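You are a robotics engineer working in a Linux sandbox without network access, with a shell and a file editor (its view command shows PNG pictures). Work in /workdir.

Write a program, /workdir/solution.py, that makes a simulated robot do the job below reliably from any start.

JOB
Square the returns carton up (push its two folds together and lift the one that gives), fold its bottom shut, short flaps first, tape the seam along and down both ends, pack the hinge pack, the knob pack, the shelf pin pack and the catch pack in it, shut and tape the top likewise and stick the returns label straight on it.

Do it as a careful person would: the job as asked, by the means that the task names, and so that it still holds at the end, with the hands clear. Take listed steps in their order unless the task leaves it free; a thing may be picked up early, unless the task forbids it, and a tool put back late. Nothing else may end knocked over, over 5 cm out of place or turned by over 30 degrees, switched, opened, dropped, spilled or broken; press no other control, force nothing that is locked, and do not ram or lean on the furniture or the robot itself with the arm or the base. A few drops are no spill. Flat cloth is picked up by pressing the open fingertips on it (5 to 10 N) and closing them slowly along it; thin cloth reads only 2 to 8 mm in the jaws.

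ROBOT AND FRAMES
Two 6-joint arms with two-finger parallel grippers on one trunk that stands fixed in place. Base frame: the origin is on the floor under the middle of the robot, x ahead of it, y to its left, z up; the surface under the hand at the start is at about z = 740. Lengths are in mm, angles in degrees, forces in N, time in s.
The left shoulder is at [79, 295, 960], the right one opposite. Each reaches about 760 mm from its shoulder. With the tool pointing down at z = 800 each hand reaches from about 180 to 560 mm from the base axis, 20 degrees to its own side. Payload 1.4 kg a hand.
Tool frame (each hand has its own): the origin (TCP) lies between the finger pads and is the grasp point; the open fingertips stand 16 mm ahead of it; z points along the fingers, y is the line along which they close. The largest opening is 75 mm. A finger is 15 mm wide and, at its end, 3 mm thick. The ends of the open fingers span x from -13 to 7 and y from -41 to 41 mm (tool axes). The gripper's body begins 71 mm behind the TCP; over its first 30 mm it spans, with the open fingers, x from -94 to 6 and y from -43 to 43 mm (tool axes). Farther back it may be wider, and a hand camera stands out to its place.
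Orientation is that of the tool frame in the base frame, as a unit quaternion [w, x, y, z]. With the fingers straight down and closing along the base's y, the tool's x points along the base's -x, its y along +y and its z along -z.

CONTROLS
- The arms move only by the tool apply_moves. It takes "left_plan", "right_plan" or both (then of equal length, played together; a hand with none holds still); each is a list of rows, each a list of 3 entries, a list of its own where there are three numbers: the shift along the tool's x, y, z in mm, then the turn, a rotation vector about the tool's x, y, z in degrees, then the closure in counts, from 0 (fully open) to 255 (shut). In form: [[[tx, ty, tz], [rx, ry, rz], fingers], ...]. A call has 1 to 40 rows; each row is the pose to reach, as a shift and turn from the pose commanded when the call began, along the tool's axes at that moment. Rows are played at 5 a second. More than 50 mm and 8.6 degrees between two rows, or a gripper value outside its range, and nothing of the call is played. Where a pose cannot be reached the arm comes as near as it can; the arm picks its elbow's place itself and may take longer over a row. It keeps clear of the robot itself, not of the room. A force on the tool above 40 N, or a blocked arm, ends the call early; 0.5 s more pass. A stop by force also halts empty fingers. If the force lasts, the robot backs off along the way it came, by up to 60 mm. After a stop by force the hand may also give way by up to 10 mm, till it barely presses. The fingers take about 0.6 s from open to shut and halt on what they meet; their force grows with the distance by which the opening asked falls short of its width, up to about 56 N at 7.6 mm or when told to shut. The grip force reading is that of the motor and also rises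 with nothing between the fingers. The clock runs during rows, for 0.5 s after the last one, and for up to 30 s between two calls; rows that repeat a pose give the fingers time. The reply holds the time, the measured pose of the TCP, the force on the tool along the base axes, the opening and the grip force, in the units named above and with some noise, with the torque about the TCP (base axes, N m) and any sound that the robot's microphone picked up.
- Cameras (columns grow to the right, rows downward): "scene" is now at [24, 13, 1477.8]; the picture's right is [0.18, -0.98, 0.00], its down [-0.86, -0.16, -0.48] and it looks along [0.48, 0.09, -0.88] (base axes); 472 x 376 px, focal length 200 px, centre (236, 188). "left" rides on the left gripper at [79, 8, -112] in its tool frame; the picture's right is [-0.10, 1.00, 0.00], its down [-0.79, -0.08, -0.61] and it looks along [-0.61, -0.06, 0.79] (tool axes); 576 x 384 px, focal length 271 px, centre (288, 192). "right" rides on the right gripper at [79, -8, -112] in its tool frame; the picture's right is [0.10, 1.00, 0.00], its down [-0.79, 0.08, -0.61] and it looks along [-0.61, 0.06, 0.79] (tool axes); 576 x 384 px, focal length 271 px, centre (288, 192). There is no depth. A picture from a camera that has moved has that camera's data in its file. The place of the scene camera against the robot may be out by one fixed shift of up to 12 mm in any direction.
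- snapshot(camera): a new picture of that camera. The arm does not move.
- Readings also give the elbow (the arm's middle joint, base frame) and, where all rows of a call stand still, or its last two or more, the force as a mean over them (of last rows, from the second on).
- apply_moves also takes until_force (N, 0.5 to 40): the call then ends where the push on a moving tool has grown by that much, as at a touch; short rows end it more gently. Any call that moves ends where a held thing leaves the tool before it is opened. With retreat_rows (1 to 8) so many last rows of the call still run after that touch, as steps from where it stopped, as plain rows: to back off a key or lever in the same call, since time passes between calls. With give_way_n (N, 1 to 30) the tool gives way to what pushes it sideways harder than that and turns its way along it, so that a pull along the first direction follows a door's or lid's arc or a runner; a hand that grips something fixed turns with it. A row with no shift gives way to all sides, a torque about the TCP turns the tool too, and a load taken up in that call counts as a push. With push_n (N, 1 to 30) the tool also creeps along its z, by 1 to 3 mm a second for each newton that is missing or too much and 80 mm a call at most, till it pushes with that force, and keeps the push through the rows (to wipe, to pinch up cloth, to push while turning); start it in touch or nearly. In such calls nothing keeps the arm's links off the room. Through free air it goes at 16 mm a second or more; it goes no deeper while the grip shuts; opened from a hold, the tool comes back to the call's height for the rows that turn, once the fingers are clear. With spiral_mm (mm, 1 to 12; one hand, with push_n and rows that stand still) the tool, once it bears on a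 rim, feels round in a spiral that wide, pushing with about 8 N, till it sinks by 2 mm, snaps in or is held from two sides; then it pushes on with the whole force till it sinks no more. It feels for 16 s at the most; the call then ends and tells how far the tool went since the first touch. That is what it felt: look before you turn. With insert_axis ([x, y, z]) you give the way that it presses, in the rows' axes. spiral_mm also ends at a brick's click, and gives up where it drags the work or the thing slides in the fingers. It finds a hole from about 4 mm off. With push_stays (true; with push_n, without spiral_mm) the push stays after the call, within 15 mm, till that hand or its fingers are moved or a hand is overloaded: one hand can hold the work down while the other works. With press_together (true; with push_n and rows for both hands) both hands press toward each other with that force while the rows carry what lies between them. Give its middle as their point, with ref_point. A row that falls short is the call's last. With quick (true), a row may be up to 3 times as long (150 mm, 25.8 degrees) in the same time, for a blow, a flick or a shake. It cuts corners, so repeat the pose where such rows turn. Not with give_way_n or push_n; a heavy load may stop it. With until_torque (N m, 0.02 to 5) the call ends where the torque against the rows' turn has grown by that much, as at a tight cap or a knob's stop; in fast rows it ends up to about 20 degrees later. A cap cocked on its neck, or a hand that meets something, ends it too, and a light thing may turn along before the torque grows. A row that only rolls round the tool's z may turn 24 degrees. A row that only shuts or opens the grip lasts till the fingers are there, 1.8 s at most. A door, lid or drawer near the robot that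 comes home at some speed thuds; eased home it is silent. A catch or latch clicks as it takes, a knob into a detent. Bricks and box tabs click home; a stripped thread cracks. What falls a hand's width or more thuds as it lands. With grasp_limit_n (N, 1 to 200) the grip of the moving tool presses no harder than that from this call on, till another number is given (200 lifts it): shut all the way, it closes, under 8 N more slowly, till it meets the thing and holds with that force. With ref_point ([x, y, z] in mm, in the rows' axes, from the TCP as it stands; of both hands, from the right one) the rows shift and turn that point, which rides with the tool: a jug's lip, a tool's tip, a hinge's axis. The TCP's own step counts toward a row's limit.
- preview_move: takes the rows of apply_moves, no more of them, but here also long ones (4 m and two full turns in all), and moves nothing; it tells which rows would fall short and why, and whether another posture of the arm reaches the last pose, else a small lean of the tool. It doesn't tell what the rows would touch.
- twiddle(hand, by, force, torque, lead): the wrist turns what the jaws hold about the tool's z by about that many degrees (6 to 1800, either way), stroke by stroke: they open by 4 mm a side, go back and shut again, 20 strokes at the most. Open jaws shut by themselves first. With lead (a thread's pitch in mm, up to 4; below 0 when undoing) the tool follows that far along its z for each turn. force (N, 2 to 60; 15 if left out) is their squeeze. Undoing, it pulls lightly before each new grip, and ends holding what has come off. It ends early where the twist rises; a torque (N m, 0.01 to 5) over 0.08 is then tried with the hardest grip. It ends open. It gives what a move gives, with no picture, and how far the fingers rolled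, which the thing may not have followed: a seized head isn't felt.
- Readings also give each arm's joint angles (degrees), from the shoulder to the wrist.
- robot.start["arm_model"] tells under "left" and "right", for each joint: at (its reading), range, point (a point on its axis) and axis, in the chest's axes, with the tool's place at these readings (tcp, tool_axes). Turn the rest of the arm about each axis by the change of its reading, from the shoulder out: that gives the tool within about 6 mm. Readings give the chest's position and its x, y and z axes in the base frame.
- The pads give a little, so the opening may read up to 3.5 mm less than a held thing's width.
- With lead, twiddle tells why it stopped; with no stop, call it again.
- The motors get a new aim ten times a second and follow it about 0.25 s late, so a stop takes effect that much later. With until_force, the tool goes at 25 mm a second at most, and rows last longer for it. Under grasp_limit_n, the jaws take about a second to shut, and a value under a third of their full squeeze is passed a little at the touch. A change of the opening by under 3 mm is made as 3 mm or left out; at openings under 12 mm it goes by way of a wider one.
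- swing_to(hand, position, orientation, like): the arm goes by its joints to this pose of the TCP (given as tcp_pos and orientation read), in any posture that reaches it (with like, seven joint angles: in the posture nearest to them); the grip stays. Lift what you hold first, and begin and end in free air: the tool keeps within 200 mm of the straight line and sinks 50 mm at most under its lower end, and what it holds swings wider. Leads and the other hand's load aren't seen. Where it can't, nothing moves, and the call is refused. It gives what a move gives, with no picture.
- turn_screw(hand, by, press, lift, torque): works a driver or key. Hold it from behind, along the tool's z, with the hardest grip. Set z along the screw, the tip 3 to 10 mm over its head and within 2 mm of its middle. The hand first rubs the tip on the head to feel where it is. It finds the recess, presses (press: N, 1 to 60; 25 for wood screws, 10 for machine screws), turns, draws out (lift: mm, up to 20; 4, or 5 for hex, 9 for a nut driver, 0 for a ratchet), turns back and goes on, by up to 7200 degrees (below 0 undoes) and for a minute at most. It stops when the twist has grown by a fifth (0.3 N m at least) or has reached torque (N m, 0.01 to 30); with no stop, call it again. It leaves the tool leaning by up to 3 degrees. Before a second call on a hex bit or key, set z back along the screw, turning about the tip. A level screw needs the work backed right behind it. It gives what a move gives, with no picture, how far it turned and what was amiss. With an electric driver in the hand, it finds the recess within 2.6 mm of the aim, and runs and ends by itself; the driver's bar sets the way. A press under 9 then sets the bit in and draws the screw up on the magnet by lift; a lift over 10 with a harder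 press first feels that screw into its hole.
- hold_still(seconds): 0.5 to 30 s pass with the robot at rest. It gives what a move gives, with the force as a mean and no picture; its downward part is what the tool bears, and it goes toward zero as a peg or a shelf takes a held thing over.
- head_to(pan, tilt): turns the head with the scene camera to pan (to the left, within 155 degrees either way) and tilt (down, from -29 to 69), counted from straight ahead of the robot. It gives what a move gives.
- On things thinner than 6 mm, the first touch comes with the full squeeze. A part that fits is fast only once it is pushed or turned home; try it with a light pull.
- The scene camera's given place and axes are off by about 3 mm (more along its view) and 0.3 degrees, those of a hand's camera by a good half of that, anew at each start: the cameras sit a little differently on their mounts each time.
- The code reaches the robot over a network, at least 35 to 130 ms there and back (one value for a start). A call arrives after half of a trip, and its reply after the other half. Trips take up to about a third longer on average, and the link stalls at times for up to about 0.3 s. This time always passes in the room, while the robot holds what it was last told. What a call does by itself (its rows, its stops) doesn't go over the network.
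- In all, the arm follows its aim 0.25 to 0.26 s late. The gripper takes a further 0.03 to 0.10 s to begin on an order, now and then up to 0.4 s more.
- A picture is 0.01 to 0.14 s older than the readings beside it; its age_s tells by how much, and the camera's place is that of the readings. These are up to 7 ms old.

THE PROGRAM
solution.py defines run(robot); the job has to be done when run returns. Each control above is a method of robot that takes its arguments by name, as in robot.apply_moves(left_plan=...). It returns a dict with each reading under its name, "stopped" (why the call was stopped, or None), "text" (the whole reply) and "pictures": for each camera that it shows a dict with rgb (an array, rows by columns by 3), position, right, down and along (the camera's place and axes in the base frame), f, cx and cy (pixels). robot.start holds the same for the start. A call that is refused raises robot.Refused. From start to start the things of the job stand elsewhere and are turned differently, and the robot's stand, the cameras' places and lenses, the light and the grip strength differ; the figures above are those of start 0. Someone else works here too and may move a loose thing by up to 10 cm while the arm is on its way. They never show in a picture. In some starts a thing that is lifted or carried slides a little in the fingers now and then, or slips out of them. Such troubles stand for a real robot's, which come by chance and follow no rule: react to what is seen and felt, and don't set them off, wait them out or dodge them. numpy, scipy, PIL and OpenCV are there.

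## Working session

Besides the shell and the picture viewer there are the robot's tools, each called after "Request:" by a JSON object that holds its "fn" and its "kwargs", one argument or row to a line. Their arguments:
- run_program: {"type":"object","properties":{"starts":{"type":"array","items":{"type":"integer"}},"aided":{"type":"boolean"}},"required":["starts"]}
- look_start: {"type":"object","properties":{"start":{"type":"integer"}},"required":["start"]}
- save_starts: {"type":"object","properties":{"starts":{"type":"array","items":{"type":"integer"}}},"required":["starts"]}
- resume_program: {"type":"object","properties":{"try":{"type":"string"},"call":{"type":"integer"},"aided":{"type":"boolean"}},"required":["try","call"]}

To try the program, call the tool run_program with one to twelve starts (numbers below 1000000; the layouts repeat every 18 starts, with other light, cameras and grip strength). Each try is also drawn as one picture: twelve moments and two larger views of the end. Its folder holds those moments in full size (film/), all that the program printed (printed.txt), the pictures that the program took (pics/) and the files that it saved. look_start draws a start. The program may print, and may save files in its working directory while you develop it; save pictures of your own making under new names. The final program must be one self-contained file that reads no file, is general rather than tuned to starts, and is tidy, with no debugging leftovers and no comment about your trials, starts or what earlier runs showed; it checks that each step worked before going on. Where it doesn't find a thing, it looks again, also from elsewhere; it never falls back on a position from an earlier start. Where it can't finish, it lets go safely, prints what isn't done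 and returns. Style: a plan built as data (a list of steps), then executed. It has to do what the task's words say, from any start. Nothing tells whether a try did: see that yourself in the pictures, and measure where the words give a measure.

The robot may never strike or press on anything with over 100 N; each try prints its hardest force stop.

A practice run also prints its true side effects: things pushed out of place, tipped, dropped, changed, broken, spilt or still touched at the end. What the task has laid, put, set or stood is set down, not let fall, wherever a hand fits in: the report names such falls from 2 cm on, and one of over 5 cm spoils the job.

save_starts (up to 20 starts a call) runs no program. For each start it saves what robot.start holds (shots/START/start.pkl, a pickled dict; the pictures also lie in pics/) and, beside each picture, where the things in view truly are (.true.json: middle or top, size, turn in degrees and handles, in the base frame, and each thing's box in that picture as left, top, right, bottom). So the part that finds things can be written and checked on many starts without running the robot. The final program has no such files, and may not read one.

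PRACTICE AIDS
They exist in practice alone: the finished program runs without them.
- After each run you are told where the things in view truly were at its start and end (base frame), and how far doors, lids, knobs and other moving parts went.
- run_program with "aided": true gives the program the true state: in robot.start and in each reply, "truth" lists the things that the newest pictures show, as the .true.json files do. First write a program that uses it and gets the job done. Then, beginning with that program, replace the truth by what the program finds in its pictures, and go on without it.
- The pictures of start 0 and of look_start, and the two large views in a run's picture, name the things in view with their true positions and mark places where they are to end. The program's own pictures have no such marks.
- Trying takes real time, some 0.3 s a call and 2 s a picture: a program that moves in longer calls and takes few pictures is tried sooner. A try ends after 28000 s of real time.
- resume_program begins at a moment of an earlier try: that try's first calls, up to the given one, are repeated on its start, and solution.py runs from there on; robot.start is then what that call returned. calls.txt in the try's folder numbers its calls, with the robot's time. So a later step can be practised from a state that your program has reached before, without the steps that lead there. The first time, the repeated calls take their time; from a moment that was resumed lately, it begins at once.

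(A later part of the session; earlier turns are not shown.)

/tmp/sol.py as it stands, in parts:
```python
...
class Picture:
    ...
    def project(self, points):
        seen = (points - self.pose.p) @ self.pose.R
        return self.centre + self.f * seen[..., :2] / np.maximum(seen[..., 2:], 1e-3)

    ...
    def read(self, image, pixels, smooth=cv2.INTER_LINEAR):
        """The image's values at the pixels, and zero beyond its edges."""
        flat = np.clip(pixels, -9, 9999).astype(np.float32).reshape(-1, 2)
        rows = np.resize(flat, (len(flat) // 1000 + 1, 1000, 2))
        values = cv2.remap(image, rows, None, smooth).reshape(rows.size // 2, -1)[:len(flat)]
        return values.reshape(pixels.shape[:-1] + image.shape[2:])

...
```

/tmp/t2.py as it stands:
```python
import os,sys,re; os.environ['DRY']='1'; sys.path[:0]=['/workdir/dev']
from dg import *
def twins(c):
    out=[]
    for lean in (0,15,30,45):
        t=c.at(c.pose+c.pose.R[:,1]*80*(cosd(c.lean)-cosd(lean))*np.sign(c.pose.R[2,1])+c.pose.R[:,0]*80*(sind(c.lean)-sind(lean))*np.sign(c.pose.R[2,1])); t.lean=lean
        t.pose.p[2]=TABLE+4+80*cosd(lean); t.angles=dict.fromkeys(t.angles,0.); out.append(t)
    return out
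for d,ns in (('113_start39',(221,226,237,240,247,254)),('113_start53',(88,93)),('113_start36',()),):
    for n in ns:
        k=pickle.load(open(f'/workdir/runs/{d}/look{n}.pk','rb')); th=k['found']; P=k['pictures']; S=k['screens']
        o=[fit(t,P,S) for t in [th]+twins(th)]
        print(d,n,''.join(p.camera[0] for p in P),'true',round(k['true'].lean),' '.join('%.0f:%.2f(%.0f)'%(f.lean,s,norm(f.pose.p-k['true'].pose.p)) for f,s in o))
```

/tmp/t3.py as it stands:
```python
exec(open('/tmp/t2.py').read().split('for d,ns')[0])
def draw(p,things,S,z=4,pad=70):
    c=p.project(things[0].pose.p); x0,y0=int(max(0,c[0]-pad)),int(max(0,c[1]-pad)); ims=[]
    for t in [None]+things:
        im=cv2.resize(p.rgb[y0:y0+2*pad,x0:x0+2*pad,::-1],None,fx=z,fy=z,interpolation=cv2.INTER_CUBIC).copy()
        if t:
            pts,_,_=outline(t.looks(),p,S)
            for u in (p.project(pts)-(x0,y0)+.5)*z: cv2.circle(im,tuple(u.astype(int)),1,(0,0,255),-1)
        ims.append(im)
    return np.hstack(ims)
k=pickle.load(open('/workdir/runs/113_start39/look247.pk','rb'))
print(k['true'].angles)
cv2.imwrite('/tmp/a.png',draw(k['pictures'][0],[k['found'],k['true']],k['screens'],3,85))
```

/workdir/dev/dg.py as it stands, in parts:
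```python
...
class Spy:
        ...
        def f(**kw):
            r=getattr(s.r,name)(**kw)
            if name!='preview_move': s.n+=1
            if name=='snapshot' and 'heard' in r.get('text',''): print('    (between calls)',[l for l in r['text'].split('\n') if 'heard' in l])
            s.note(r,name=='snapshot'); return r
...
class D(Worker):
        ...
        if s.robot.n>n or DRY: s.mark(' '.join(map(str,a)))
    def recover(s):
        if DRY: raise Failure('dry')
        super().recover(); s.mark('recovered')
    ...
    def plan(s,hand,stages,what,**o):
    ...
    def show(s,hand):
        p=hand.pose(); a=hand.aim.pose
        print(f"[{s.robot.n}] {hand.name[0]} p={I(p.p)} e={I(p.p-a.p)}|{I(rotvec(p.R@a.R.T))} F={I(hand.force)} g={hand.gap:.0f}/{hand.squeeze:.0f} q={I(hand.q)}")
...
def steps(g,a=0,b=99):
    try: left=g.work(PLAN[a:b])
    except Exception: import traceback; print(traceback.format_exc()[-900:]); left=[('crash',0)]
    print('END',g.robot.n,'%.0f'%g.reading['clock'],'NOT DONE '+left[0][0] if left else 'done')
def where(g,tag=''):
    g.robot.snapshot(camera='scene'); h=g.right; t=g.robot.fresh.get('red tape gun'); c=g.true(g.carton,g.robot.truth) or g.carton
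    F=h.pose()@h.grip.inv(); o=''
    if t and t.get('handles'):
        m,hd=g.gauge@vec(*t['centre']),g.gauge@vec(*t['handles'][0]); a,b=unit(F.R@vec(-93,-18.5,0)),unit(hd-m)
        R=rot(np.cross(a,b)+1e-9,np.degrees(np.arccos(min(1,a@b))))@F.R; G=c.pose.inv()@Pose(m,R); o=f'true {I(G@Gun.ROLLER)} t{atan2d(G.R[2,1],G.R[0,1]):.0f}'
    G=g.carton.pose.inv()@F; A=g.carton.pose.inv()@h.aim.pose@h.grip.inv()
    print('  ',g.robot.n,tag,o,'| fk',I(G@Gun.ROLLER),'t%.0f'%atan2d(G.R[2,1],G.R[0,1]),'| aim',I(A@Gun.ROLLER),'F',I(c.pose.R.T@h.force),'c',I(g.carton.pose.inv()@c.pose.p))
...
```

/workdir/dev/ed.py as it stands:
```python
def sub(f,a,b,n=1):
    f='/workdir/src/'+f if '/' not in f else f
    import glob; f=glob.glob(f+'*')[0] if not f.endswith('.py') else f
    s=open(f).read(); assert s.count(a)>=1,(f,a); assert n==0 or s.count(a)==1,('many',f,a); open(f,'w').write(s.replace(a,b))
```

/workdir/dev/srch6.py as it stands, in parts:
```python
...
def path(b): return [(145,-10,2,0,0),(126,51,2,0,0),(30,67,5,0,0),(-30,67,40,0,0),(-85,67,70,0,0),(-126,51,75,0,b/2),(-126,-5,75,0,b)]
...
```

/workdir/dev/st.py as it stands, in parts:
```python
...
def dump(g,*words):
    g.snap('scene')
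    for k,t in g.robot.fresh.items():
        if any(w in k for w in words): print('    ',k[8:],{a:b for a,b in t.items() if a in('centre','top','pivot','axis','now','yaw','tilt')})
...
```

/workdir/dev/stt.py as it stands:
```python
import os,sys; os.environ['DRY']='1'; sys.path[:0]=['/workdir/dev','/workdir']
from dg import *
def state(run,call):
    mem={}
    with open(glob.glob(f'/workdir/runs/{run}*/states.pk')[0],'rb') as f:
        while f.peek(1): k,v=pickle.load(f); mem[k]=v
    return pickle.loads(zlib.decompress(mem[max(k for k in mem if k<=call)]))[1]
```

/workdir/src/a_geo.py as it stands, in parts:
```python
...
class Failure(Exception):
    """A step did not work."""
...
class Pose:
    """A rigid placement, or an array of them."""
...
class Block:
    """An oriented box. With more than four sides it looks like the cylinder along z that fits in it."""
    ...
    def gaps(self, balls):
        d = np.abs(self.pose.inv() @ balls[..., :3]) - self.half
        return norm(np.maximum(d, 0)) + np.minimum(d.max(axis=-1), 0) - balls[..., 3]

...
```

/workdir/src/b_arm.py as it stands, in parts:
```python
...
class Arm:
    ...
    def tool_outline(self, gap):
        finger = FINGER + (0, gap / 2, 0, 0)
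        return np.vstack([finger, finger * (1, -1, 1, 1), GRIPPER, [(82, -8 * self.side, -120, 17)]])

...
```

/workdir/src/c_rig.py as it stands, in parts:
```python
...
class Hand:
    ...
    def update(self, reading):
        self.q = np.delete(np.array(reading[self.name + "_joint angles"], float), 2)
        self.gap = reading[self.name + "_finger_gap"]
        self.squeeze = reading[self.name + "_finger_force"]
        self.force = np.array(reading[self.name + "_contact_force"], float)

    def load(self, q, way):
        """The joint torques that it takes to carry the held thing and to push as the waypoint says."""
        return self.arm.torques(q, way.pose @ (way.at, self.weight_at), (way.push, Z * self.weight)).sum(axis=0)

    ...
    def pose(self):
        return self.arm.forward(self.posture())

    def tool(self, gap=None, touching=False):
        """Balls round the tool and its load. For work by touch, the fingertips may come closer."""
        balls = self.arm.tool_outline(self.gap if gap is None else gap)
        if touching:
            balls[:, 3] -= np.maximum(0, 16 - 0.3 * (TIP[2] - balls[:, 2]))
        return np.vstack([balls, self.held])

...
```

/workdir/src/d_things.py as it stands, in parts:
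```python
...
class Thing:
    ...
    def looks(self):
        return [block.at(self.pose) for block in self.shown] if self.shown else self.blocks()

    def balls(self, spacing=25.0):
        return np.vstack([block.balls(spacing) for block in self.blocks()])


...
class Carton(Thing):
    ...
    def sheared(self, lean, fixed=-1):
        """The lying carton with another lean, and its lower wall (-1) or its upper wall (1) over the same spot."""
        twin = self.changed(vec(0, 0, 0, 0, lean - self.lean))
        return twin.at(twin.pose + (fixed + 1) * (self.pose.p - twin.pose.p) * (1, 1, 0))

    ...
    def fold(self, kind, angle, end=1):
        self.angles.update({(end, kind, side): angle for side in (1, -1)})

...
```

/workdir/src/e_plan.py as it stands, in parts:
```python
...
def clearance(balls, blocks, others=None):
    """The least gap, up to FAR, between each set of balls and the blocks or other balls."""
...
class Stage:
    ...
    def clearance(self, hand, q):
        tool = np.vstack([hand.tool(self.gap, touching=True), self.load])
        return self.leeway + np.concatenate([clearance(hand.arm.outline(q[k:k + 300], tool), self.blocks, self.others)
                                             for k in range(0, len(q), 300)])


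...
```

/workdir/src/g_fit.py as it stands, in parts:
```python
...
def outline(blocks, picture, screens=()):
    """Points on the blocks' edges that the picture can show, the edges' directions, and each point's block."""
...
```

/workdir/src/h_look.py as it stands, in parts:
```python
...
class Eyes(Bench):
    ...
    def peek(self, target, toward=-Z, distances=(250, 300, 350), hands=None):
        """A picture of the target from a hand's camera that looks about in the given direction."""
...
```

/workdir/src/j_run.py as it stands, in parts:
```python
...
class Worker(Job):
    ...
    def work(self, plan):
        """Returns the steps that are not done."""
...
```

Request:
{"fn": "resume_program", "kwargs": {
  "try": "113_start39",
  "call": 237,
  "aided": true
}}

```text
start 39: the program crashed; ended at 596 s after 24 calls; force stops 0; side effects: returns right is still touched; returns left is still touched; picture: runs/119_start39/film.png
truly, at the start (base frame, mm): returns carton middle [341.0, -226.0, 742.0], turned -96.0 degrees; hinge pack middle [286.0, -1.0, 760.0], turned -114.0 degrees; returns carton inside top [294.0, -221.0, 823.0], turned -96.0 degrees; knob pack middle [285.0, 108.0, 759.0], turned -19.0 degrees; shelf pin pack middle [421.0, -38.0, 755.0], turned 47.0 degrees; catch pack middle [370.0, 232.0, 757.0], turned 30.0 degrees; returns label middle [526.0, 141.0, 815.0], turned -126.0 degrees; returns carton left wall middle [344.0, -196.0, 748.0], turned to 2.0 degrees (shut 90.0, open 0.0); returns carton left bottom flap middle [255.0, -187.0, 748.0], turned to 0.0 degrees (shut 90.0, open 0.0); returns carton front bottom flap middle [248.0, -217.0, 742.0], turned to 0.0 degrees (shut 90.0, open 0.0); returns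 carton left top flap middle [434.0, -205.0, 748.0], turned to 0.0 degrees (shut 90.0, open 0.0); returns carton front top flap middle [434.0, -236.0, 742.0], turned to 0.0 degrees (shut 90.0, open 0.0); returns carton back wall middle [325.0, -385.0, 751.0], turned to 178.0 degrees (shut 90.0, open 0.0); returns carton back bottom flap middle [232.0, -376.0, 751.0], turned to 0.0 degrees (shut 90.0, open 0.0); returns carton back top flap middle [418.0, -395.0, 751.0], turned to 0.0 degrees (shut 90.0, open 0.0); label feeder middle [547.0, 126.0, 777.0], turned -126.0 degrees
truly, at the end (base frame, mm): returns carton middle [332.0, -215.0, 756.0], turned -100.0 degrees; hinge pack middle [285.0, 10.0, 760.0], turned -112.0 degrees; knob pack middle [285.0, 108.0, 759.0], turned -19.0 degrees; catch pack middle [370.0, 232.0, 757.0], turned 30.0 degrees; returns label middle [526.0, 141.0, 815.0], turned -126.0 degrees; returns carton left wall middle [347.0, -129.0, 821.0], turned to 65.4 degrees (shut 90.0, open 0.0); returns carton right wall middle [308.0, -347.0, 847.0], turned to 65.4 degrees (shut 90.0, open 0.0); returns carton right bottom flap middle [220.0, -331.0, 847.0], turned to 0.1 degrees (shut 90.0, open 0.0); returns carton left top flap middle [436.0, -145.0, 821.0], turned to 0.1 degrees (shut 90.0, open 0.0); returns carton left bottom flap middle [259.0, -114.0, 820.0], turned to 1.4 degrees (shut 90.0, open 0.0); returns carton right top flap middle [397.0, -363.0, 847.0], turned to 0.1 degrees (shut 90.0, open 0.0); returns carton back wall middle [324.0, -261.0, 912.0], turned to 114.6 degrees (shut 90.0, open 0.0); returns carton front top flap middle [424.0, -231.0, 756.0], turned to 0.8 degrees (shut 90.0, open 0.0); returns carton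 back bottom flap middle [231.0, -245.0, 912.0], turned to -0.2 degrees (shut 90.0, open 0.0); returns carton front bottom flap middle [240.0, -198.0, 756.0], turned to 0.9 degrees (shut 90.0, open 0.0); returns carton back top flap middle [416.0, -278.0, 912.0], turned to 0.3 degrees (shut 90.0, open 0.0)
truly, parts that move: returns carton left wall turns from 90 (shut) to 0 (open) degrees: 2 at the start, 2 to 135 on the way, 65.4 at the end; returns carton left bottom flap turns from 90 (shut) to 0 (open) degrees: 0 at the start, 0 to 1.8 on the way, 1.4 at the end; returns carton front bottom flap turns from 90 (shut) to 0 (open) degrees: 0 at the start, 0 to 1.3 on the way, 0.9 at the end; returns carton left top flap turns from 90 (shut) to 0 (open) degrees: 0 at the start, 0 to 0.1 on the way, 0.1 at the end; returns carton front top flap turns from 90 (shut) to 0 (open) degrees: 0 at the start, 0 to 0.8 on the way, 0.8 at the end; returns carton back wall turns from 90 (shut) to 0 (open) degrees: 178 at the start, 45 to 178 on the way, 114.6 at the end; returns carton back bottom flap turns from 90 (shut) to 0 (open) degrees: 0 at the start, -0.2 to 1.7 on the way, -0.2 at the end; returns carton back top flap turns from 90 (shut) to 0 (open) degrees: 0 at the start, 0 to 0.3 on the way, 0.3 at the end
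Traceback (most recent call last):
  File "solution.py", line 7, in run
    g.attempt=1; g.carton.fold(0,0); g.carton.fold(1,0); g.recover(); [g.act(*a) for a in PLAN[3][1]]; steps(g,4,5)
                                                                       ~~~~~^^^^
  File "/workdir/dev/dg.py", line 69, in act
    n=s.robot.n; super().act(*a)
                 ~~~~~~~~~~~^^^^
  File "/workdir/src/j_run.py", line 81, in act
    getattr(self, action)(*details)
    ~~~~~~~~~~~~~~~~~~~~~^^^^^^^^^^
  File "/workdir/src/i_steps.py", line 458, in realign
    self.turn(goal @ now.inv() @ self.carton.pose, air=0)
    ~~~~~~~~~^^^^^^^^^^^^^^^^^^^^^^^^^^^^^^^^^^^^^^^^^^^^
  File "/workdir/src/i_steps.py", line 440, in turn
    self.move({hand: loose(0, 0)[hand] + path[:1] for hand, path in paths.items()}, step=6, rest=2)
    ~~~~~~~~~^^^^^^^^^^^^^^^^^^^^^^^^^^^^^^^^^^^^^^^^^^^^^^^^^^^^^^^^^^^^^^^^^^^^^^^^^^^^^^^^^^^^^^
  File "/workdir/src/c_rig.py", line 119, in move
    self.play({hand: ways + ways[-1:] * rest for hand, ways in rows.items()}, options)
    ~~~~~~~~~^^^^^^^^^^^^^^^^^^^^^^^^^^^^^^^^^^^^^^^^^^^^^^^^^^^^^^^^^^^^^^^^^^^^^^^^^
  File "/workdir/dev/dg.py", line 102, in play
    try: super().play(rows,options)
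         ~~~~~~~~~~~~^^^^^^^^^^^^^^
  File "/workdir/src/c_rig.py", line 148, in play
    return self.play({hand: [row[hand][1] for row in part[count:] + queue] for hand in rows}, options)
           ~~~~~~~~~^^^^^^^^^^^^^^^^^^^^^^^^^^^^^^^^^^^^^^^^^^^^^^^^^^^^^^^^^^^^^^^^^^^^^^^^^^^^^^^^^^
  File "/workdir/dev/dg.py", line 102, in play
    try: super().play(rows,options)
         ~~~~~~~~~~~~^^^^^^^^^^^^^^
  File "/workdir/src/c_rig.py", line 147, in play
    raise Failure("a move was cut short: " + why)
a_geo.Failure: a move was cut short: right hand out of reach, approached as far as the arm can: row 1 (row 1: the arm would meet the robot's body; short by 17.0 mm and 4.0 degrees)
```

```bash
cd /workdir; ./lg 1 200 | head -70
```

```text
/workdir/runs/119_start39
   look 244 s 0.69 carton 337 -218 815 y-105 [-2 0 0 0 0] ERR -4 -30 -6|-1 0 0 [-18 0 0 0 0] moved 4 0
   ## floor leans -2:0.56 -2:0.56 17:0.50 17:0.50 22:0.43 36:0.25 65:0.22 F 0 -0 -1 | 0 0 -1
   look 253 lrs 0.56 carton 332 -217 817 y-105 [-2 0 0 0 0] ERR -9 -28 -4|-1 0 0 [-18 0 0 0 0] moved 5 0
== recovered at call 253, clock 575, real 31, cpu 3
   look 258 slr 0.58 carton 333 -224 810 y-106 [0 0 0 0 0] ERR -5 -29 -10|-1 0 -0 [-19 -0 -1 0 -1] moved 10 0
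[261] l p=357 -106 817 e=-13 -9 6|-1 -1 -3 F=2 1 -0 g=50/0 q=41 50 123 -66 33 -59
[261] r p=291 -348 814 e=0 2 2|1 0 -0 F=0 -4 -3 g=0/45 q=-44 39 121 62 30 -84
    STOP 261 ["right hand out of reach, approached as far as the arm can: row 1 (row 1: the arm would meet the robot's body; short by 17.0 mm and 4.0 degrees)"]
[261] l p=357 -106 817 e=-13 -9 6|-1 -1 -3 F=2 1 -0 g=50/0 q=41 50 123 -66 33 -59
[261] r p=291 -348 814 e=0 2 2|1 0 -0 F=0 -4 -3 g=0/45 q=-44 39 121 62 30 -84
    STOP 261 ["right hand out of reach, approached as far as the arm can: row 1 (row 1: the arm would meet the robot's body; short by 17.0 mm and 4.0 degrees)"]
```

```bash
cd /workdir; cat > /tmp/t3b.py <<'EOF'
exec(open('/tmp/t3.py').read().split("k=pickle")[0])
k=pickle.load(open('/workdir/runs/119_start39/look253.pk','rb'))
rows=[]
tr=k['true']; tr.fold(0,0); tr.fold(1,0)
for p in k['pictures'][:2]:
  ims=[]
  for t in (k['found'],tr):
    im=p.rgb[:,:,::-1].copy()
    for u in p.project(outline(t.looks(),p,k['screens'])[0]): cv2.circle(im,tuple(u.astype(int)),1,(0,0,255),-1)
    ims.append(im)
  rows.append(np.hstack(ims))
cv2.imwrite('/tmp/a.png',np.vstack(rows))
EOF
python3 /tmp/t3b.py
```

```text
(no output)
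```

View /tmp/a.png

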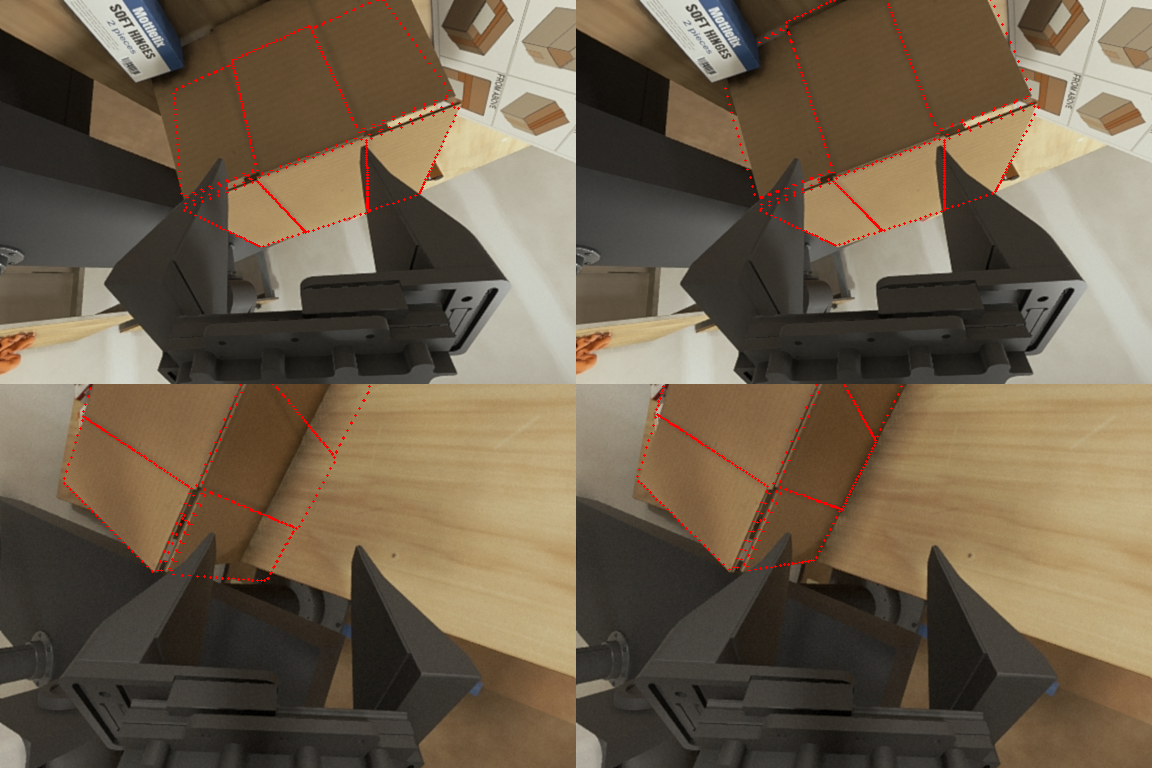

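```bash
cd /workdir; python3 - <<'EOF'
import sys; sys.path.insert(0,'/workdir/dev')
from ed import sub
sub('g_','''    share *= min(1, 4 * max(map(len, seen)) / len(balls)) * (0.75 if clearance(balls, screens) < -7 else 1)
''','''    share *= min(1, 4 * max(map(len, seen)) / len(balls))
    share *= 0.75 if np.mean(clearance(balls[:, None], screens) < -6) > 0.03 else 1
''')
sub('d_','''    @property
    def sure(self):
        """A wall that leans lies in the shade, where its edges hardly show."""
        return 0.45 if 12 < self.lean < 83 and not self.stands else 0.56

''','')
sub('d_','''    taped, pallor = False, -0.06
''','''    sure, pallor, taped = 0.56, -0.06, False
''')
sub('h_','''        if share > found.sure:
            vars(thing).update(vars(found))
        return share > found.sure
''','''        if share > thing.sure:
            vars(thing).update(vars(found))
        return share > thing.sure
''')
EOF
cat > /tmp/t5.py <<'EOF'
exec(open('/workdir/dev/stt.py').read())
for d,n in (('119_start39',253),('119_start39',258),('119_start39',244),('113_start39',247),('113_start53',104)):
    k=pickle.load(open(f'/workdir/runs/{d}/look{n}.pk','rb')); th=k['found']; th.fold(0,0); th.fold(1,0)
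    print(n,' '.join('%.0f:%.2f'%(t.lean,s) for t,s in [fit(th.sheared(l,1),k['pictures'],k['screens']) for l in (0,12,24,36,48)]))
S=state('119_start39',261); h=S['right']
b=h.outline(); g=TRUNK[0].gaps(b); i=g.argmin(); print(g.min(),i,len(b),b[i],len(h.tool()))
print([(i,round(x)) for i,x in enumerate(g) if x<30])
EOF
python3 /tmp/t5.py; grep -h "robot's body" runs/*/log.txt -B1 | grep -v STOP | grep -v "^--" | cut -c1-120 | uniq | tail -30
```

```text
253 -2:0.57 17:0.67 17:0.67 23:0.55 43:0.25
258 -0:0.59 18:0.68 22:0.67 27:0.62 40:0.46
244 -1:0.70 17:0.70 17:0.70 34:0.60 35:0.58
247 -2:0.69 21:0.65 22:0.65 30:0.63 33:0.60
104 0:0.37 2:0.39 24:0.50 42:0.49 51:0.52
69.30844867470529 174 191 [ 181.8 -444.1  800.    17. ] 175
[]
    TEXT ["left hand out of reach, approached as far as the arm can: row 8 (row 8: the arm would meet the robot's body; 
[18] l p=293 -11 817 e=-0 1 3|-2 -1 0 F=0 -1 -2 g=0/39 q=66 27 153 -52 106 -76
    TEXT ["left hand out of reach, approached as far as the arm can: row 1 (row 1: the arm would meet the robot's body; 
[20] l p=292 -7 819 e=1 2 6|-2 -1 0 F=2 -2 -3 g=0/39 q=65 26 154 -53 105 -78
    TEXT ["left hand out of reach, approached as far as the arm can: row 15 (row 15: the arm would meet the robot's body
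  mast -8 -12 -17 -22 -26 -30 -35 -39 -43 -48 -53 -58 -63 
   left hand would fall short: row 12, 13, 14, 15, 16, 17, 18, 19, 20, 21, 22, 23, 24, 25, 26, 27, 28, 29, 30, 31, 32 (r
  mast 69 66 63 60 57 54 51 44 34 25 16 7 -2 
   left hand would fall short: row 28, 29, 30, 31, 32 (row 28: the arm would meet the robot's body; short by 3.0 mm and 
  mast 69 63 57 52 46 40 34 29 23 18 13 8 2 
   left hand would fall short: row 19, 20, 21, 22, 23, 24, 25, 26, 27, 28, 29, 30, 31, 32 (row 19: the arm would meet th
  mast 37 31 26 20 14 8 2 -5 -11 -18 -24 -31 -38 
   right hand would fall short: row 12, 13, 14, 15, 16, 17, 18, 19, 20, 21, 22, 23, 24, 25, 26, 27, 28, 29, 30, 31, 32 (
  mast 37 34 30 27 23 19 14 10 5 0 -5 -10 -15 
   right hand would fall short: row 14, 15, 16, 17, 18, 19, 20, 21, 22, 23, 24, 25, 26, 27, 28, 29, 30, 31, 32 (row 14: 
  mast 54 49 44 38 33 27 22 16 11 5 -0 -6 -12 
   right hand would fall short: row 14, 15, 16, 17, 18, 19, 20, 21, 22, 23, 24, 25, 26, 27, 28, 29, 30, 31, 32 (row 14: 
[352] l p=223 265 820 e=0 0 0|0 0 0 F=2 -1 0 g=75/0 q=-14 0 150 40 77 69
[367] l p=224 264 819 e=0 0 0|0 0 0 F=3 1 0 g=75/0 q=-14 1 150 40 77 70
[382] l p=224 265 820 e=0 0 0|0 0 0 F=1 -0 1 g=75/0 q=-14 0 150 41 77 70
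[397] l p=224 265 820 e=0 0 0|0 0 0 F=2 -0 0 g=75/0 q=-14 0 150 40 77 70
[412] l p=224 264 820 e=0 0 0|0 0 0 F=1 -1 1 g=75/0 q=-14 0 150 40 77 70
[427] l p=224 266 820 e=0 0 0|0 0 0 F=2 0 0 g=75/0 q=-15 0 150 40 77 69
[391] l p=226 272 821 e=0 0 0|0 0 0 F=1 -0 1 g=75/0 q=-30 25 139 50 62 49
[406] l p=225 280 818 e=0 0 0|0 0 0 F=1 -0 3 g=75/0 q=-32 27 137 51 62 47
[408] l p=225 280 819 e=0 0 0|0 0 0 F=4 -0 0 g=75/0 q=-32 27 137 51 62 47
[423] l p=226 271 821 e=0 0 0|0 0 0 F=0 -1 2 g=75/0 q=-30 25 139 50 61 50
[438] l p=225 280 818 e=0 0 0|0 0 0 F=1 -0 3 g=75/0 q=-32 27 137 51 62 47
[453] l p=225 272 819 e=0 0 0|0 0 0 F=1 0 2 g=75/0 q=-30 26 139 50 62 49
[261] r p=291 -348 814 e=0 2 2|1 0 -0 F=0 -4 -3 g=0/45 q=-44 39 121 62 30 -84
```

```bash
cd /workdir; cat > /tmp/t5.py <<'EOF'
exec(open('/workdir/dev/stt.py').read())
S=state('119_start39',261); h=S['right']
print(h.q,h.aim.pose.p,h.aim.pose.R)
b=h.outline(); n=len(h.tool()); print(b[n:]); print(b[n-32:n])
import re
# all executed postures
Q=[]
for d in glob.glob('/workdir/runs/113*'):
    mem={}
    with open(d+'/states.pk','rb') as f:
        while f.peek(1): k,v=pickle.load(f); mem[k]=v
    for k in list(mem)[::3]:
        s=pickle.loads(zlib.decompress(mem[k]))[1]
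        for nm in HANDS: Q.append((nm,s[nm].q))
pickle.dump(Q,open('/tmp/Q.pk','wb'))
A=np.array([q for nm,q in Q]); d=np.abs(A[:,3:]-h.q[3:]).max(1); print(A[np.argsort(d)[:8]])
P=np.array([Arm(nm).outline(q,Arm(nm).tool_outline(0)) for nm,q in Q])
lo=P[...,2]<880; x=np.where(lo,P[...,0]-P[...,3],999); i=np.argsort(x.min(1))[:12]
for k in i: print(Q[k][0],P[k,x[k].argmin()])
EOF
python3 /tmp/t5.py; grep -n "261\|260" runs/119_start39/calls.txt | cut -c1-200 | tail -3
```

```text
[-44.5  39.3 120.6  61.9  30.1 -84. ] [ 290.6 -350.3  812. ] [[-0.8 -0.5  0.4]
 [ 0.1  0.5  0.8]
 [-0.6  0.7 -0.4]]
[[ 123.5 -362.6 1040.5   45. ]
 [ 146.7 -386.7 1081.3   45. ]
 [ 169.9 -410.8 1122.2   45. ]
 [ 193.2 -435.  1163.    45. ]
 [ 248.8 -490.  1154.2   59. ]
 [ 207.5 -448.7 1132.9   72. ]
 [ 221.8 -462.4 1102.8   67.5]
 [ 236.1 -476.1 1072.7   63. ]
 [ 250.5 -489.8 1042.6   58.5]
 [ 264.8 -503.5 1012.5   54. ]
 [ 279.1 -517.2  982.4   49.5]
 [ 293.5 -530.9  952.3   45. ]
 [ 309.2 -546.8  932.3   34. ]
 [ 301.3 -538.3  893.1   34. ]
 [ 293.3 -529.8  853.8   34. ]
 [ 277.6 -513.9  873.9   30. ]]
[[ 274.  -410.9  805.5    0. ]
 [ 344.8 -444.6  865.2    8. ]
 [ 333.3 -432.   883.1    8. ]
 [ 321.8 -419.3  900.9    8. ]
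 [ 310.3 -406.7  918.7    8. ]
 [ 328.2 -441.9  852.6    8. ]
 [ 316.7 -429.3  870.5    8. ]
 [ 305.2 -416.7  888.3    8. ]
 [ 293.7 -404.1  906.1    8. ]
 [ 311.6 -439.2  840.1    8. ]
 [ 300.1 -426.6  857.9    8. ]
 [ 288.6 -414.   875.7    8. ]
 [ 277.1 -401.4  893.5    8. ]
 [ 295.  -436.6  827.5    8. ]
 [ 283.5 -424.   845.3    8. ]
 [ 272.  -411.3  863.1    8. ]
 [ 260.5 -398.7  880.9    8. ]
 [ 278.4 -433.9  814.9    8. ]
 [ 266.9 -421.3  832.7    8. ]
 [ 255.4 -408.7  850.5    8. ]
 [ 244.  -396.1  868.3    8. ]
 [ 283.6 -443.3  876.1   30. ]
 [ 275.7 -460.3  883.    30. ]
 [ 267.7 -477.3  889.9   30. ]
 [ 259.4 -495.1  897.1   30. ]
 [ 316.5 -442.1  896.5   14. ]
 [ 241.7 -453.   855.9    5. ]
 [ 229.8 -451.1  846.9    5. ]
 [ 218.  -449.2  837.9    5. ]
 [ 206.1 -447.3  828.9    5. ]
 [ 194.3 -445.4  820.     5. ]
 [ 181.8 -444.1  800.    17. ]]
[[ -0.9  18.2  89.2  62.9  39.3 -84.7]
 [ -3.   16.8  88.3  67.4  41.7 -89.6]
 [ 31.7  50.8  44.3  48.2  37.6 -98.3]
 [ 39.5  42.7  59.8  45.6  49.8 -97.5]
 [ -5.3  13.  107.4  51.1  49.9 -94.6]
 [ -0.2  16.3 106.   47.7  50.  -88.7]
 [ 39.2  43.2  49.4  52.8  50.6 -97.1]
 [ -2.2  13.6  90.6  65.3  50.7 -91.8]]
right [ 162.8 -468.1  846.8   17. ]
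right [ 163.9 -752.8  849.5   17. ]
right [ 170.1 -762.3  852.2   17. ]
right [ 170.7 -753.   850.2   17. ]
right [ 170.9 -753.1  855.6   17. ]
right [ 172.6 -764.2  848.5   17. ]
right [ 174.9 -768.1  857.8   17. ]
right [ 175.  -761.8  856.1   17. ]
right [ 175.1 -757.7  847.6   17. ]
right [ 175.7 -749.   848.    17. ]
right [ 177.4 -747.8  853.3   17. ]
left [193.6 383.4 832.9   8. ]
120:120 260.2 s snapshot
260:260 594.9 s apply_moves
261:261 595.8 s apply_moves
```

View /workdir/runs/119_start39/film.png

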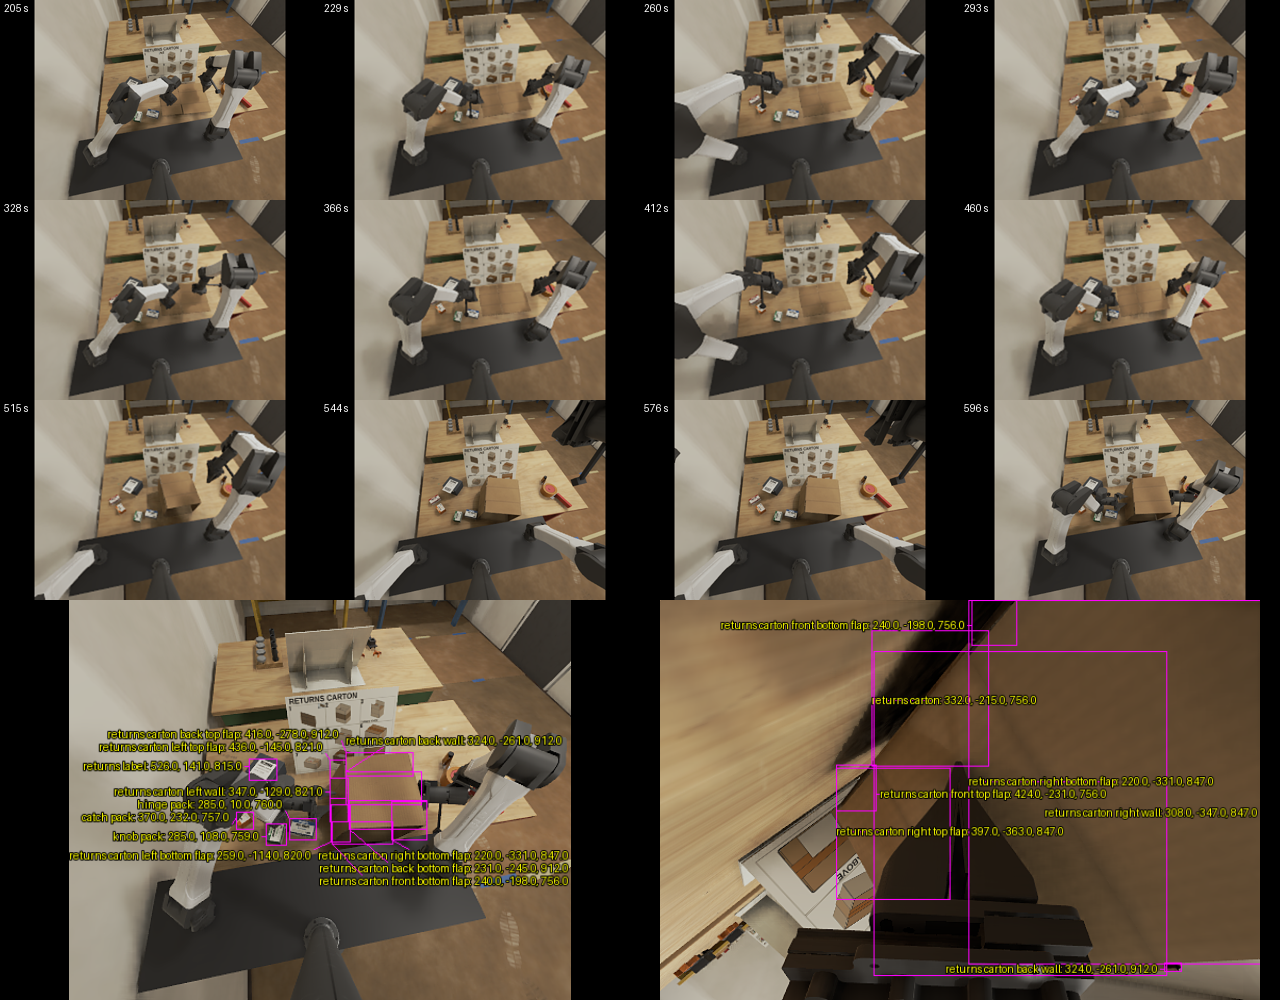

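```bash
cd /workdir; python3 - <<'EOF'
import sys; sys.path.insert(0,'/workdir/dev')
from ed import sub
sub('d_','''TRUNK = [Block(Pose((30, 0, 885)), (240, 810, 30)), Block(Pose((15, 5, 1200)), (40, 40, 640))]
''','''TRUNK = [Block(Pose((30, 0, 885)), (240, 810, 30)), Block(Pose((15, 5, 1200)), (40, 40, 640)),
         Block(Pose((30, 0, 785)), (260, 880, 170))]
''')
EOF
cp /tmp/s39.py solution.py; sed -i 's/\[g.act(\*a) for a in PLAN\[3\]\[1\]\]; steps(g,4,5)/g.carry_out("x",[("again",)]+PLAN[3][1]); steps(g,4,5)/; s/g.attempt=1;/g.again=lambda:setattr(g,"attempt",max(1,g.attempt));/' solution.py; cat solution.py
```

```text
import sys; sys.path.insert(0,'/workdir/dev')
from dg import *
def run(robot):
    g=D(robot); L,R=g.hands; g.watching=False; g.cheat=False
    g.resume('113_start39',237); L,R=g.hands
    
    g.again=lambda:setattr(g,"attempt",max(1,g.attempt)); g.carton.fold(0,0); g.carton.fold(1,0); g.recover(); g.carry_out("x",[("again",)]+PLAN[3][1]); steps(g,4,5)
    
    away(g)
```

Request:
{"fn": "resume_program", "kwargs": {
  "try": "113_start39",
  "call": 237,
  "aided": true
}}

```text
start 39: the program crashed; ended at 545 s after 1 calls; force stops 0; side effects: none; picture: runs/120_start39/film.png
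truly, at the start (base frame, mm): returns carton middle [341.0, -226.0, 742.0], turned -96.0 degrees; hinge pack middle [286.0, -1.0, 760.0], turned -114.0 degrees; returns carton inside top [294.0, -221.0, 823.0], turned -96.0 degrees; knob pack middle [285.0, 108.0, 759.0], turned -19.0 degrees; shelf pin pack middle [421.0, -38.0, 755.0], turned 47.0 degrees; catch pack middle [370.0, 232.0, 757.0], turned 30.0 degrees; returns label middle [526.0, 141.0, 815.0], turned -126.0 degrees; returns carton left wall middle [344.0, -196.0, 748.0], turned to 2.0 degrees (shut 90.0, open 0.0); returns carton left bottom flap middle [255.0, -187.0, 748.0], turned to 0.0 degrees (shut 90.0, open 0.0); returns carton front bottom flap middle [248.0, -217.0, 742.0], turned to 0.0 degrees (shut 90.0, open 0.0); returns carton left top flap middle [434.0, -205.0, 748.0], turned to 0.0 degrees (shut 90.0, open 0.0); returns carton front top flap middle [434.0, -236.0, 742.0], turned to 0.0 degrees (shut 90.0, open 0.0); returns carton back wall middle [325.0, -385.0, 751.0], turned to 178.0 degrees (shut 90.0, open 0.0); returns carton back bottom flap middle [232.0, -376.0, 751.0], turned to 0.0 degrees (shut 90.0, open 0.0); returns carton back top flap middle [418.0, -395.0, 751.0], turned to 0.0 degrees (shut 90.0, open 0.0); label feeder middle [547.0, 126.0, 777.0], turned -126.0 degrees
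truly, at the end (base frame, mm): hinge pack middle [285.0, 10.0, 760.0], turned -112.0 degrees; knob pack middle [285.0, 108.0, 759.0], turned -19.0 degrees; shelf pin pack middle [458.0, 280.0, 755.0], turned -60.0 degrees; catch pack middle [370.0, 232.0, 757.0], turned 30.0 degrees; returns label middle [526.0, 141.0, 815.0], turned -126.0 degrees; returns carton back wall middle [335.0, -214.0, 899.0], turned to 106.8 degrees (shut 90.0, open 0.0); returns carton back bottom flap middle [244.0, -190.0, 899.0], turned to -0.2 degrees (shut 90.0, open 0.0); returns carton back top flap middle [425.0, -239.0, 898.0], turned to 0.3 degrees (shut 90.0, open 0.0)
truly, parts that move: returns carton left wall turns from 90 (shut) to 0 (open) degrees: 2 at the start, 2 to 2 on the way, 2 at the end; returns carton left bottom flap turns from 90 (shut) to 0 (open) degrees: 0 at the start, 0 to 0 on the way, 0 at the end; returns carton front bottom flap turns from 90 (shut) to 0 (open) degrees: 0 at the start, 0 to 0 on the way, 0 at the end; returns carton left top flap turns from 90 (shut) to 0 (open) degrees: 0 at the start, 0 to 0 on the way, 0 at the end; returns carton front top flap turns from 90 (shut) to 0 (open) degrees: 0 at the start, 0 to 0 on the way, 0 at the end; returns carton back wall turns from 90 (shut) to 0 (open) degrees: 178 at the start, 106.8 to 178 on the way, 106.8 at the end; returns carton back bottom flap turns from 90 (shut) to 0 (open) degrees: 0 at the start, -0.2 to 0 on the way, -0.2 at the end; returns carton back top flap turns from 90 (shut) to 0 (open) degrees: 0 at the start, 0 to 0.3 on the way, 0.3 at the end
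Traceback (most recent call last):
  File "solution.py", line 7, in run
    g.again=lambda:setattr(g,"attempt",max(1,g.attempt)); g.carton.fold(0,0); g.carton.fold(1,0); g.recover(); g.carry_out("x",[("again",)]+PLAN[3][1]); steps(g,4,5)
                                                                                                  ~~~~~~~~~^^
  File "/workdir/dev/dg.py", line 73, in recover
    super().recover(); s.mark('recovered')
    ~~~~~~~~~~~~~~~^^
  File "/workdir/src/j_run.py", line 64, in recover
    self.free_hands()
    ~~~~~~~~~~~~~~~^^
  File "/workdir/src/j_run.py", line 56, in free_hands
    action(hand)
    ~~~~~~^^^^^^
  File "/workdir/src/j_run.py", line 37, in withdraw
    self.go(hand, Way(now, gap), rest=2)
    ~~~~~~~^^^^^^^^^^^^^^^^^^^^^^^^^^^^^
  File "/workdir/src/c_rig.py", line 98, in go
    self.move({hand: ways}, **options)
    ~~~~~~~~~^^^^^^^^^^^^^^^^^^^^^^^^^
  File "/workdir/src/c_rig.py", line 119, in move
    self.play({hand: ways + ways[-1:] * rest for hand, ways in rows.items()}, options)
    ~~~~~~~~~^^^^^^^^^^^^^^^^^^^^^^^^^^^^^^^^^^^^^^^^^^^^^^^^^^^^^^^^^^^^^^^^^^^^^^^^^
  File "/workdir/dev/dg.py", line 111, in play
    s.keep()
    ~~~~~~^^
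  File "/workdir/dev/dg.py", line 63, in keep
    s.mem[s.robot.n]=zlib.compress(pickle.dumps((s.robot.truth,{k:v for k,v in s.__dict__.items() if k not in s.SKIP})))
                                   ~~~~~~~~~~~~^^^^^^^^^^^^^^^^^^^^^^^^^^^^^^^^^^^^^^^^^^^^^^^^^^^^^^^^^^^^^^^^^^^^^^^^
AttributeError: Can't get local object 'run.<locals>.<lambda>'
```

```bash
cd /workdir; ./lg 1 170 | head -70
```

```text
/workdir/runs/120_start39cat: /workdir/runs/120_start39/log.txt: No such file or directory
```

```bash
cd /workdir; python3 - <<'EOF'
import sys; sys.path.insert(0,'/workdir/dev')
from ed import sub
sub('/workdir/dev/dg.py','''    def recover(s):
''','''    def trip(s):
        if s.tripping: s.tripping=False; raise Failure('trip')
    def recover(s):
''')
sub('/workdir/dev/dg.py','''    try: left=g.work(PLAN[a:b])
''','''    plan=PLAN[a:b]
    if getattr(g,'tripping',0): plan[0]=(plan[0][0],[('trip',)]+plan[0][1])
    try: left=g.work(plan)
''')
EOF
PRE='g.tripping=True; g.carton.fold(0,0); g.carton.fold(1,0)' ./mk 113_start39 237 3 5
```

```text
(no output)
```

Request:
{"fn": "resume_program", "kwargs": {
  "try": "113_start39",
  "call": 237,
  "aided": true
}}

```text
start 39: the program ran to its end; ended at 693 s after 80 calls; force stops 0; side effects: none; picture: runs/121_start39/film.png
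truly, at the start (base frame, mm): returns carton middle [341.0, -226.0, 742.0], turned -96.0 degrees; hinge pack middle [286.0, -1.0, 760.0], turned -114.0 degrees; returns carton inside top [294.0, -221.0, 823.0], turned -96.0 degrees; knob pack middle [285.0, 108.0, 759.0], turned -19.0 degrees; shelf pin pack middle [421.0, -38.0, 755.0], turned 47.0 degrees; catch pack middle [370.0, 232.0, 757.0], turned 30.0 degrees; returns label middle [526.0, 141.0, 815.0], turned -126.0 degrees; returns carton left wall middle [344.0, -196.0, 748.0], turned to 2.0 degrees (shut 90.0, open 0.0); returns carton left bottom flap middle [255.0, -187.0, 748.0], turned to 0.0 degrees (shut 90.0, open 0.0); returns carton front bottom flap middle [248.0, -217.0, 742.0], turned to 0.0 degrees (shut 90.0, open 0.0); returns carton left top flap middle [434.0, -205.0, 748.0], turned to 0.0 degrees (shut 90.0, open 0.0); returns carton front top flap middle [434.0, -236.0, 742.0], turned to 0.0 degrees (shut 90.0, open 0.0); returns carton back wall middle [325.0, -385.0, 751.0], turned to 178.0 degrees (shut 90.0, open 0.0); returns carton back bottom flap middle [232.0, -376.0, 751.0], turned to 0.0 degrees (shut 90.0, open 0.0); returns carton back top flap middle [418.0, -395.0, 751.0], turned to 0.0 degrees (shut 90.0, open 0.0); label feeder middle [547.0, 126.0, 777.0], turned -126.0 degrees
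truly, at the end (base frame, mm): hinge pack middle [285.0, 10.0, 760.0], turned -112.0 degrees; knob pack middle [285.0, 108.0, 759.0], turned -19.0 degrees; returns carton back wall middle [335.0, -214.0, 899.0], turned to 106.8 degrees (shut 90.0, open 0.0); returns carton back bottom flap middle [244.0, -190.0, 899.0], turned to -0.2 degrees (shut 90.0, open 0.0); returns carton back top flap middle [425.0, -239.0, 898.0], turned to 0.3 degrees (shut 90.0, open 0.0)
truly, parts that move: returns carton left wall turns from 90 (shut) to 0 (open) degrees: 2 at the start, 2 to 73.2 on the way, 73.2 at the end; returns carton left bottom flap turns from 90 (shut) to 0 (open) degrees: 0 at the start, 0 to 1.4 on the way, 1.4 at the end; returns carton front bottom flap turns from 90 (shut) to 0 (open) degrees: 0 at the start, 0 to 0.9 on the way, 0.9 at the end; returns carton left top flap turns from 90 (shut) to 0 (open) degrees: 0 at the start, 0 to 0.1 on the way, 0.1 at the end; returns carton front top flap turns from 90 (shut) to 0 (open) degrees: 0 at the start, 0 to 0.8 on the way, 0.8 at the end; returns carton back wall turns from 90 (shut) to 0 (open) degrees: 178 at the start, 106.8 to 178 on the way, 106.8 at the end; returns carton back bottom flap turns from 90 (shut) to 0 (open) degrees: 0 at the start, -0.2 to 0 on the way, -0.2 at the end; returns carton back top flap turns from 90 (shut) to 0 (open) degrees: 0 at the start, 0 to 0.3 on the way, 0.3 at the end
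```

```bash
cd /workdir; ./lg 1 170 | head -70
```

```text
/workdir/runs/121_start39
STEP 3 stand it bottom up 237
stand it bottom up: trip
   look 244 s 0.69 carton 337 -218 815 y-105 [-1 0 0 0 0] ERR -5 -29 -6|-1 0 -0 [-18 0 0 0 0] moved 4 0
   ## floor leans -2:0.57 -2:0.57 17:0.65 17:0.65 22:0.55 36:0.33 65:0.28 F 0 -0 0 | -1 -1 -2
   look 253 lrs 0.65 carton 339 -192 820 y-106 [17 0 0 0 0] ERR -2 -3 -1|-1 0 -0 [0 0 0 0 0] moved 27 0
== recovered at call 253, clock 576, real 33, cpu 3
stand it bottom up: there is no room to turn the carton
   look 260 s 0.69 carton 342 -194 817 y-105 [17 0 0 0 0] ERR 1 -6 -4|-1 0 -0 [-0 0 0 0 0] moved 5 0
   ## floor leans 17:0.68 -1:0.56 17:0.68 17:0.68 23:0.56 51:0.26 60:0.26 F -0 1 1 | 0 -1 -2
   look 267 lrs 0.68 carton 339 -192 821 y-105 [17 0 0 0 0] ERR -2 -3 0|-1 0 0 [0 0 0 0 0] moved 6 0
== recovered at call 267, clock 602, real 59, cpu 5
stand it bottom up: there is no room to turn the carton
   look 274 s 0.68 carton 342 -194 818 y-105 [17 0 0 0 0] ERR 1 -5 -3|-1 0 0 [-0 0 0 0 0] moved 5 0
   ## floor leans 17:0.69 -2:0.58 17:0.69 17:0.69 24:0.55 47:0.28 60:0.28 F 0 0 0 | 0 -0 2
   look 281 lrs 0.69 carton 339 -192 821 y-105 [17 0 0 0 0] ERR -2 -3 0|-1 0 0 [0 0 0 0 0] moved 5 0
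== recovered at call 281, clock 629, real 87, cpu 7
stand it bottom up: there is no room to turn the carton
   look 288 s 0.69 carton 342 -194 818 y-105 [17 0 0 0 0] ERR 1 -6 -3|-1 0 -0 [0 0 0 0 0] moved 5 0
   ## floor leans 17:0.67 -1:0.58 17:0.67 17:0.67 24:0.53 52:0.26 61:0.29 F 0 -1 -1 | 0 -0 -1
   look 295 lrs 0.67 carton 340 -192 820 y-106 [17 0 0 0 0] ERR -1 -4 -0|-1 0 -0 [0 0 0 0 0] moved 4 0
== recovered at call 295, clock 655, real 112, cpu 9
stand it bottom up: there is no room to turn the carton
   look 302 s 0.68 carton 342 -194 818 y-105 [17 0 0 0 0] ERR 1 -5 -3|-1 0 0 [-0 0 0 0 0] moved 4 0
   ## floor leans 17:0.68 -1:0.58 17:0.69 17:0.68 24:0.55 52:0.27 60:0.28 F 0 -1 -1 | -0 -1 -2
   look 309 lrs 0.69 carton 339 -192 821 y-105 [17 0 0 0 0] ERR -2 -4 -0|-1 0 -0 [0 0 0 0 0] moved 5 0
== recovered at call 309, clock 681, real 139, cpu 11
stand it bottom up: there is no room to turn the carton
STEP 15 take the hands away 309
== free_hands at call 315, clock 690, real 147, cpu 12
END 315 690 NOT DONE stand it bottom up
```

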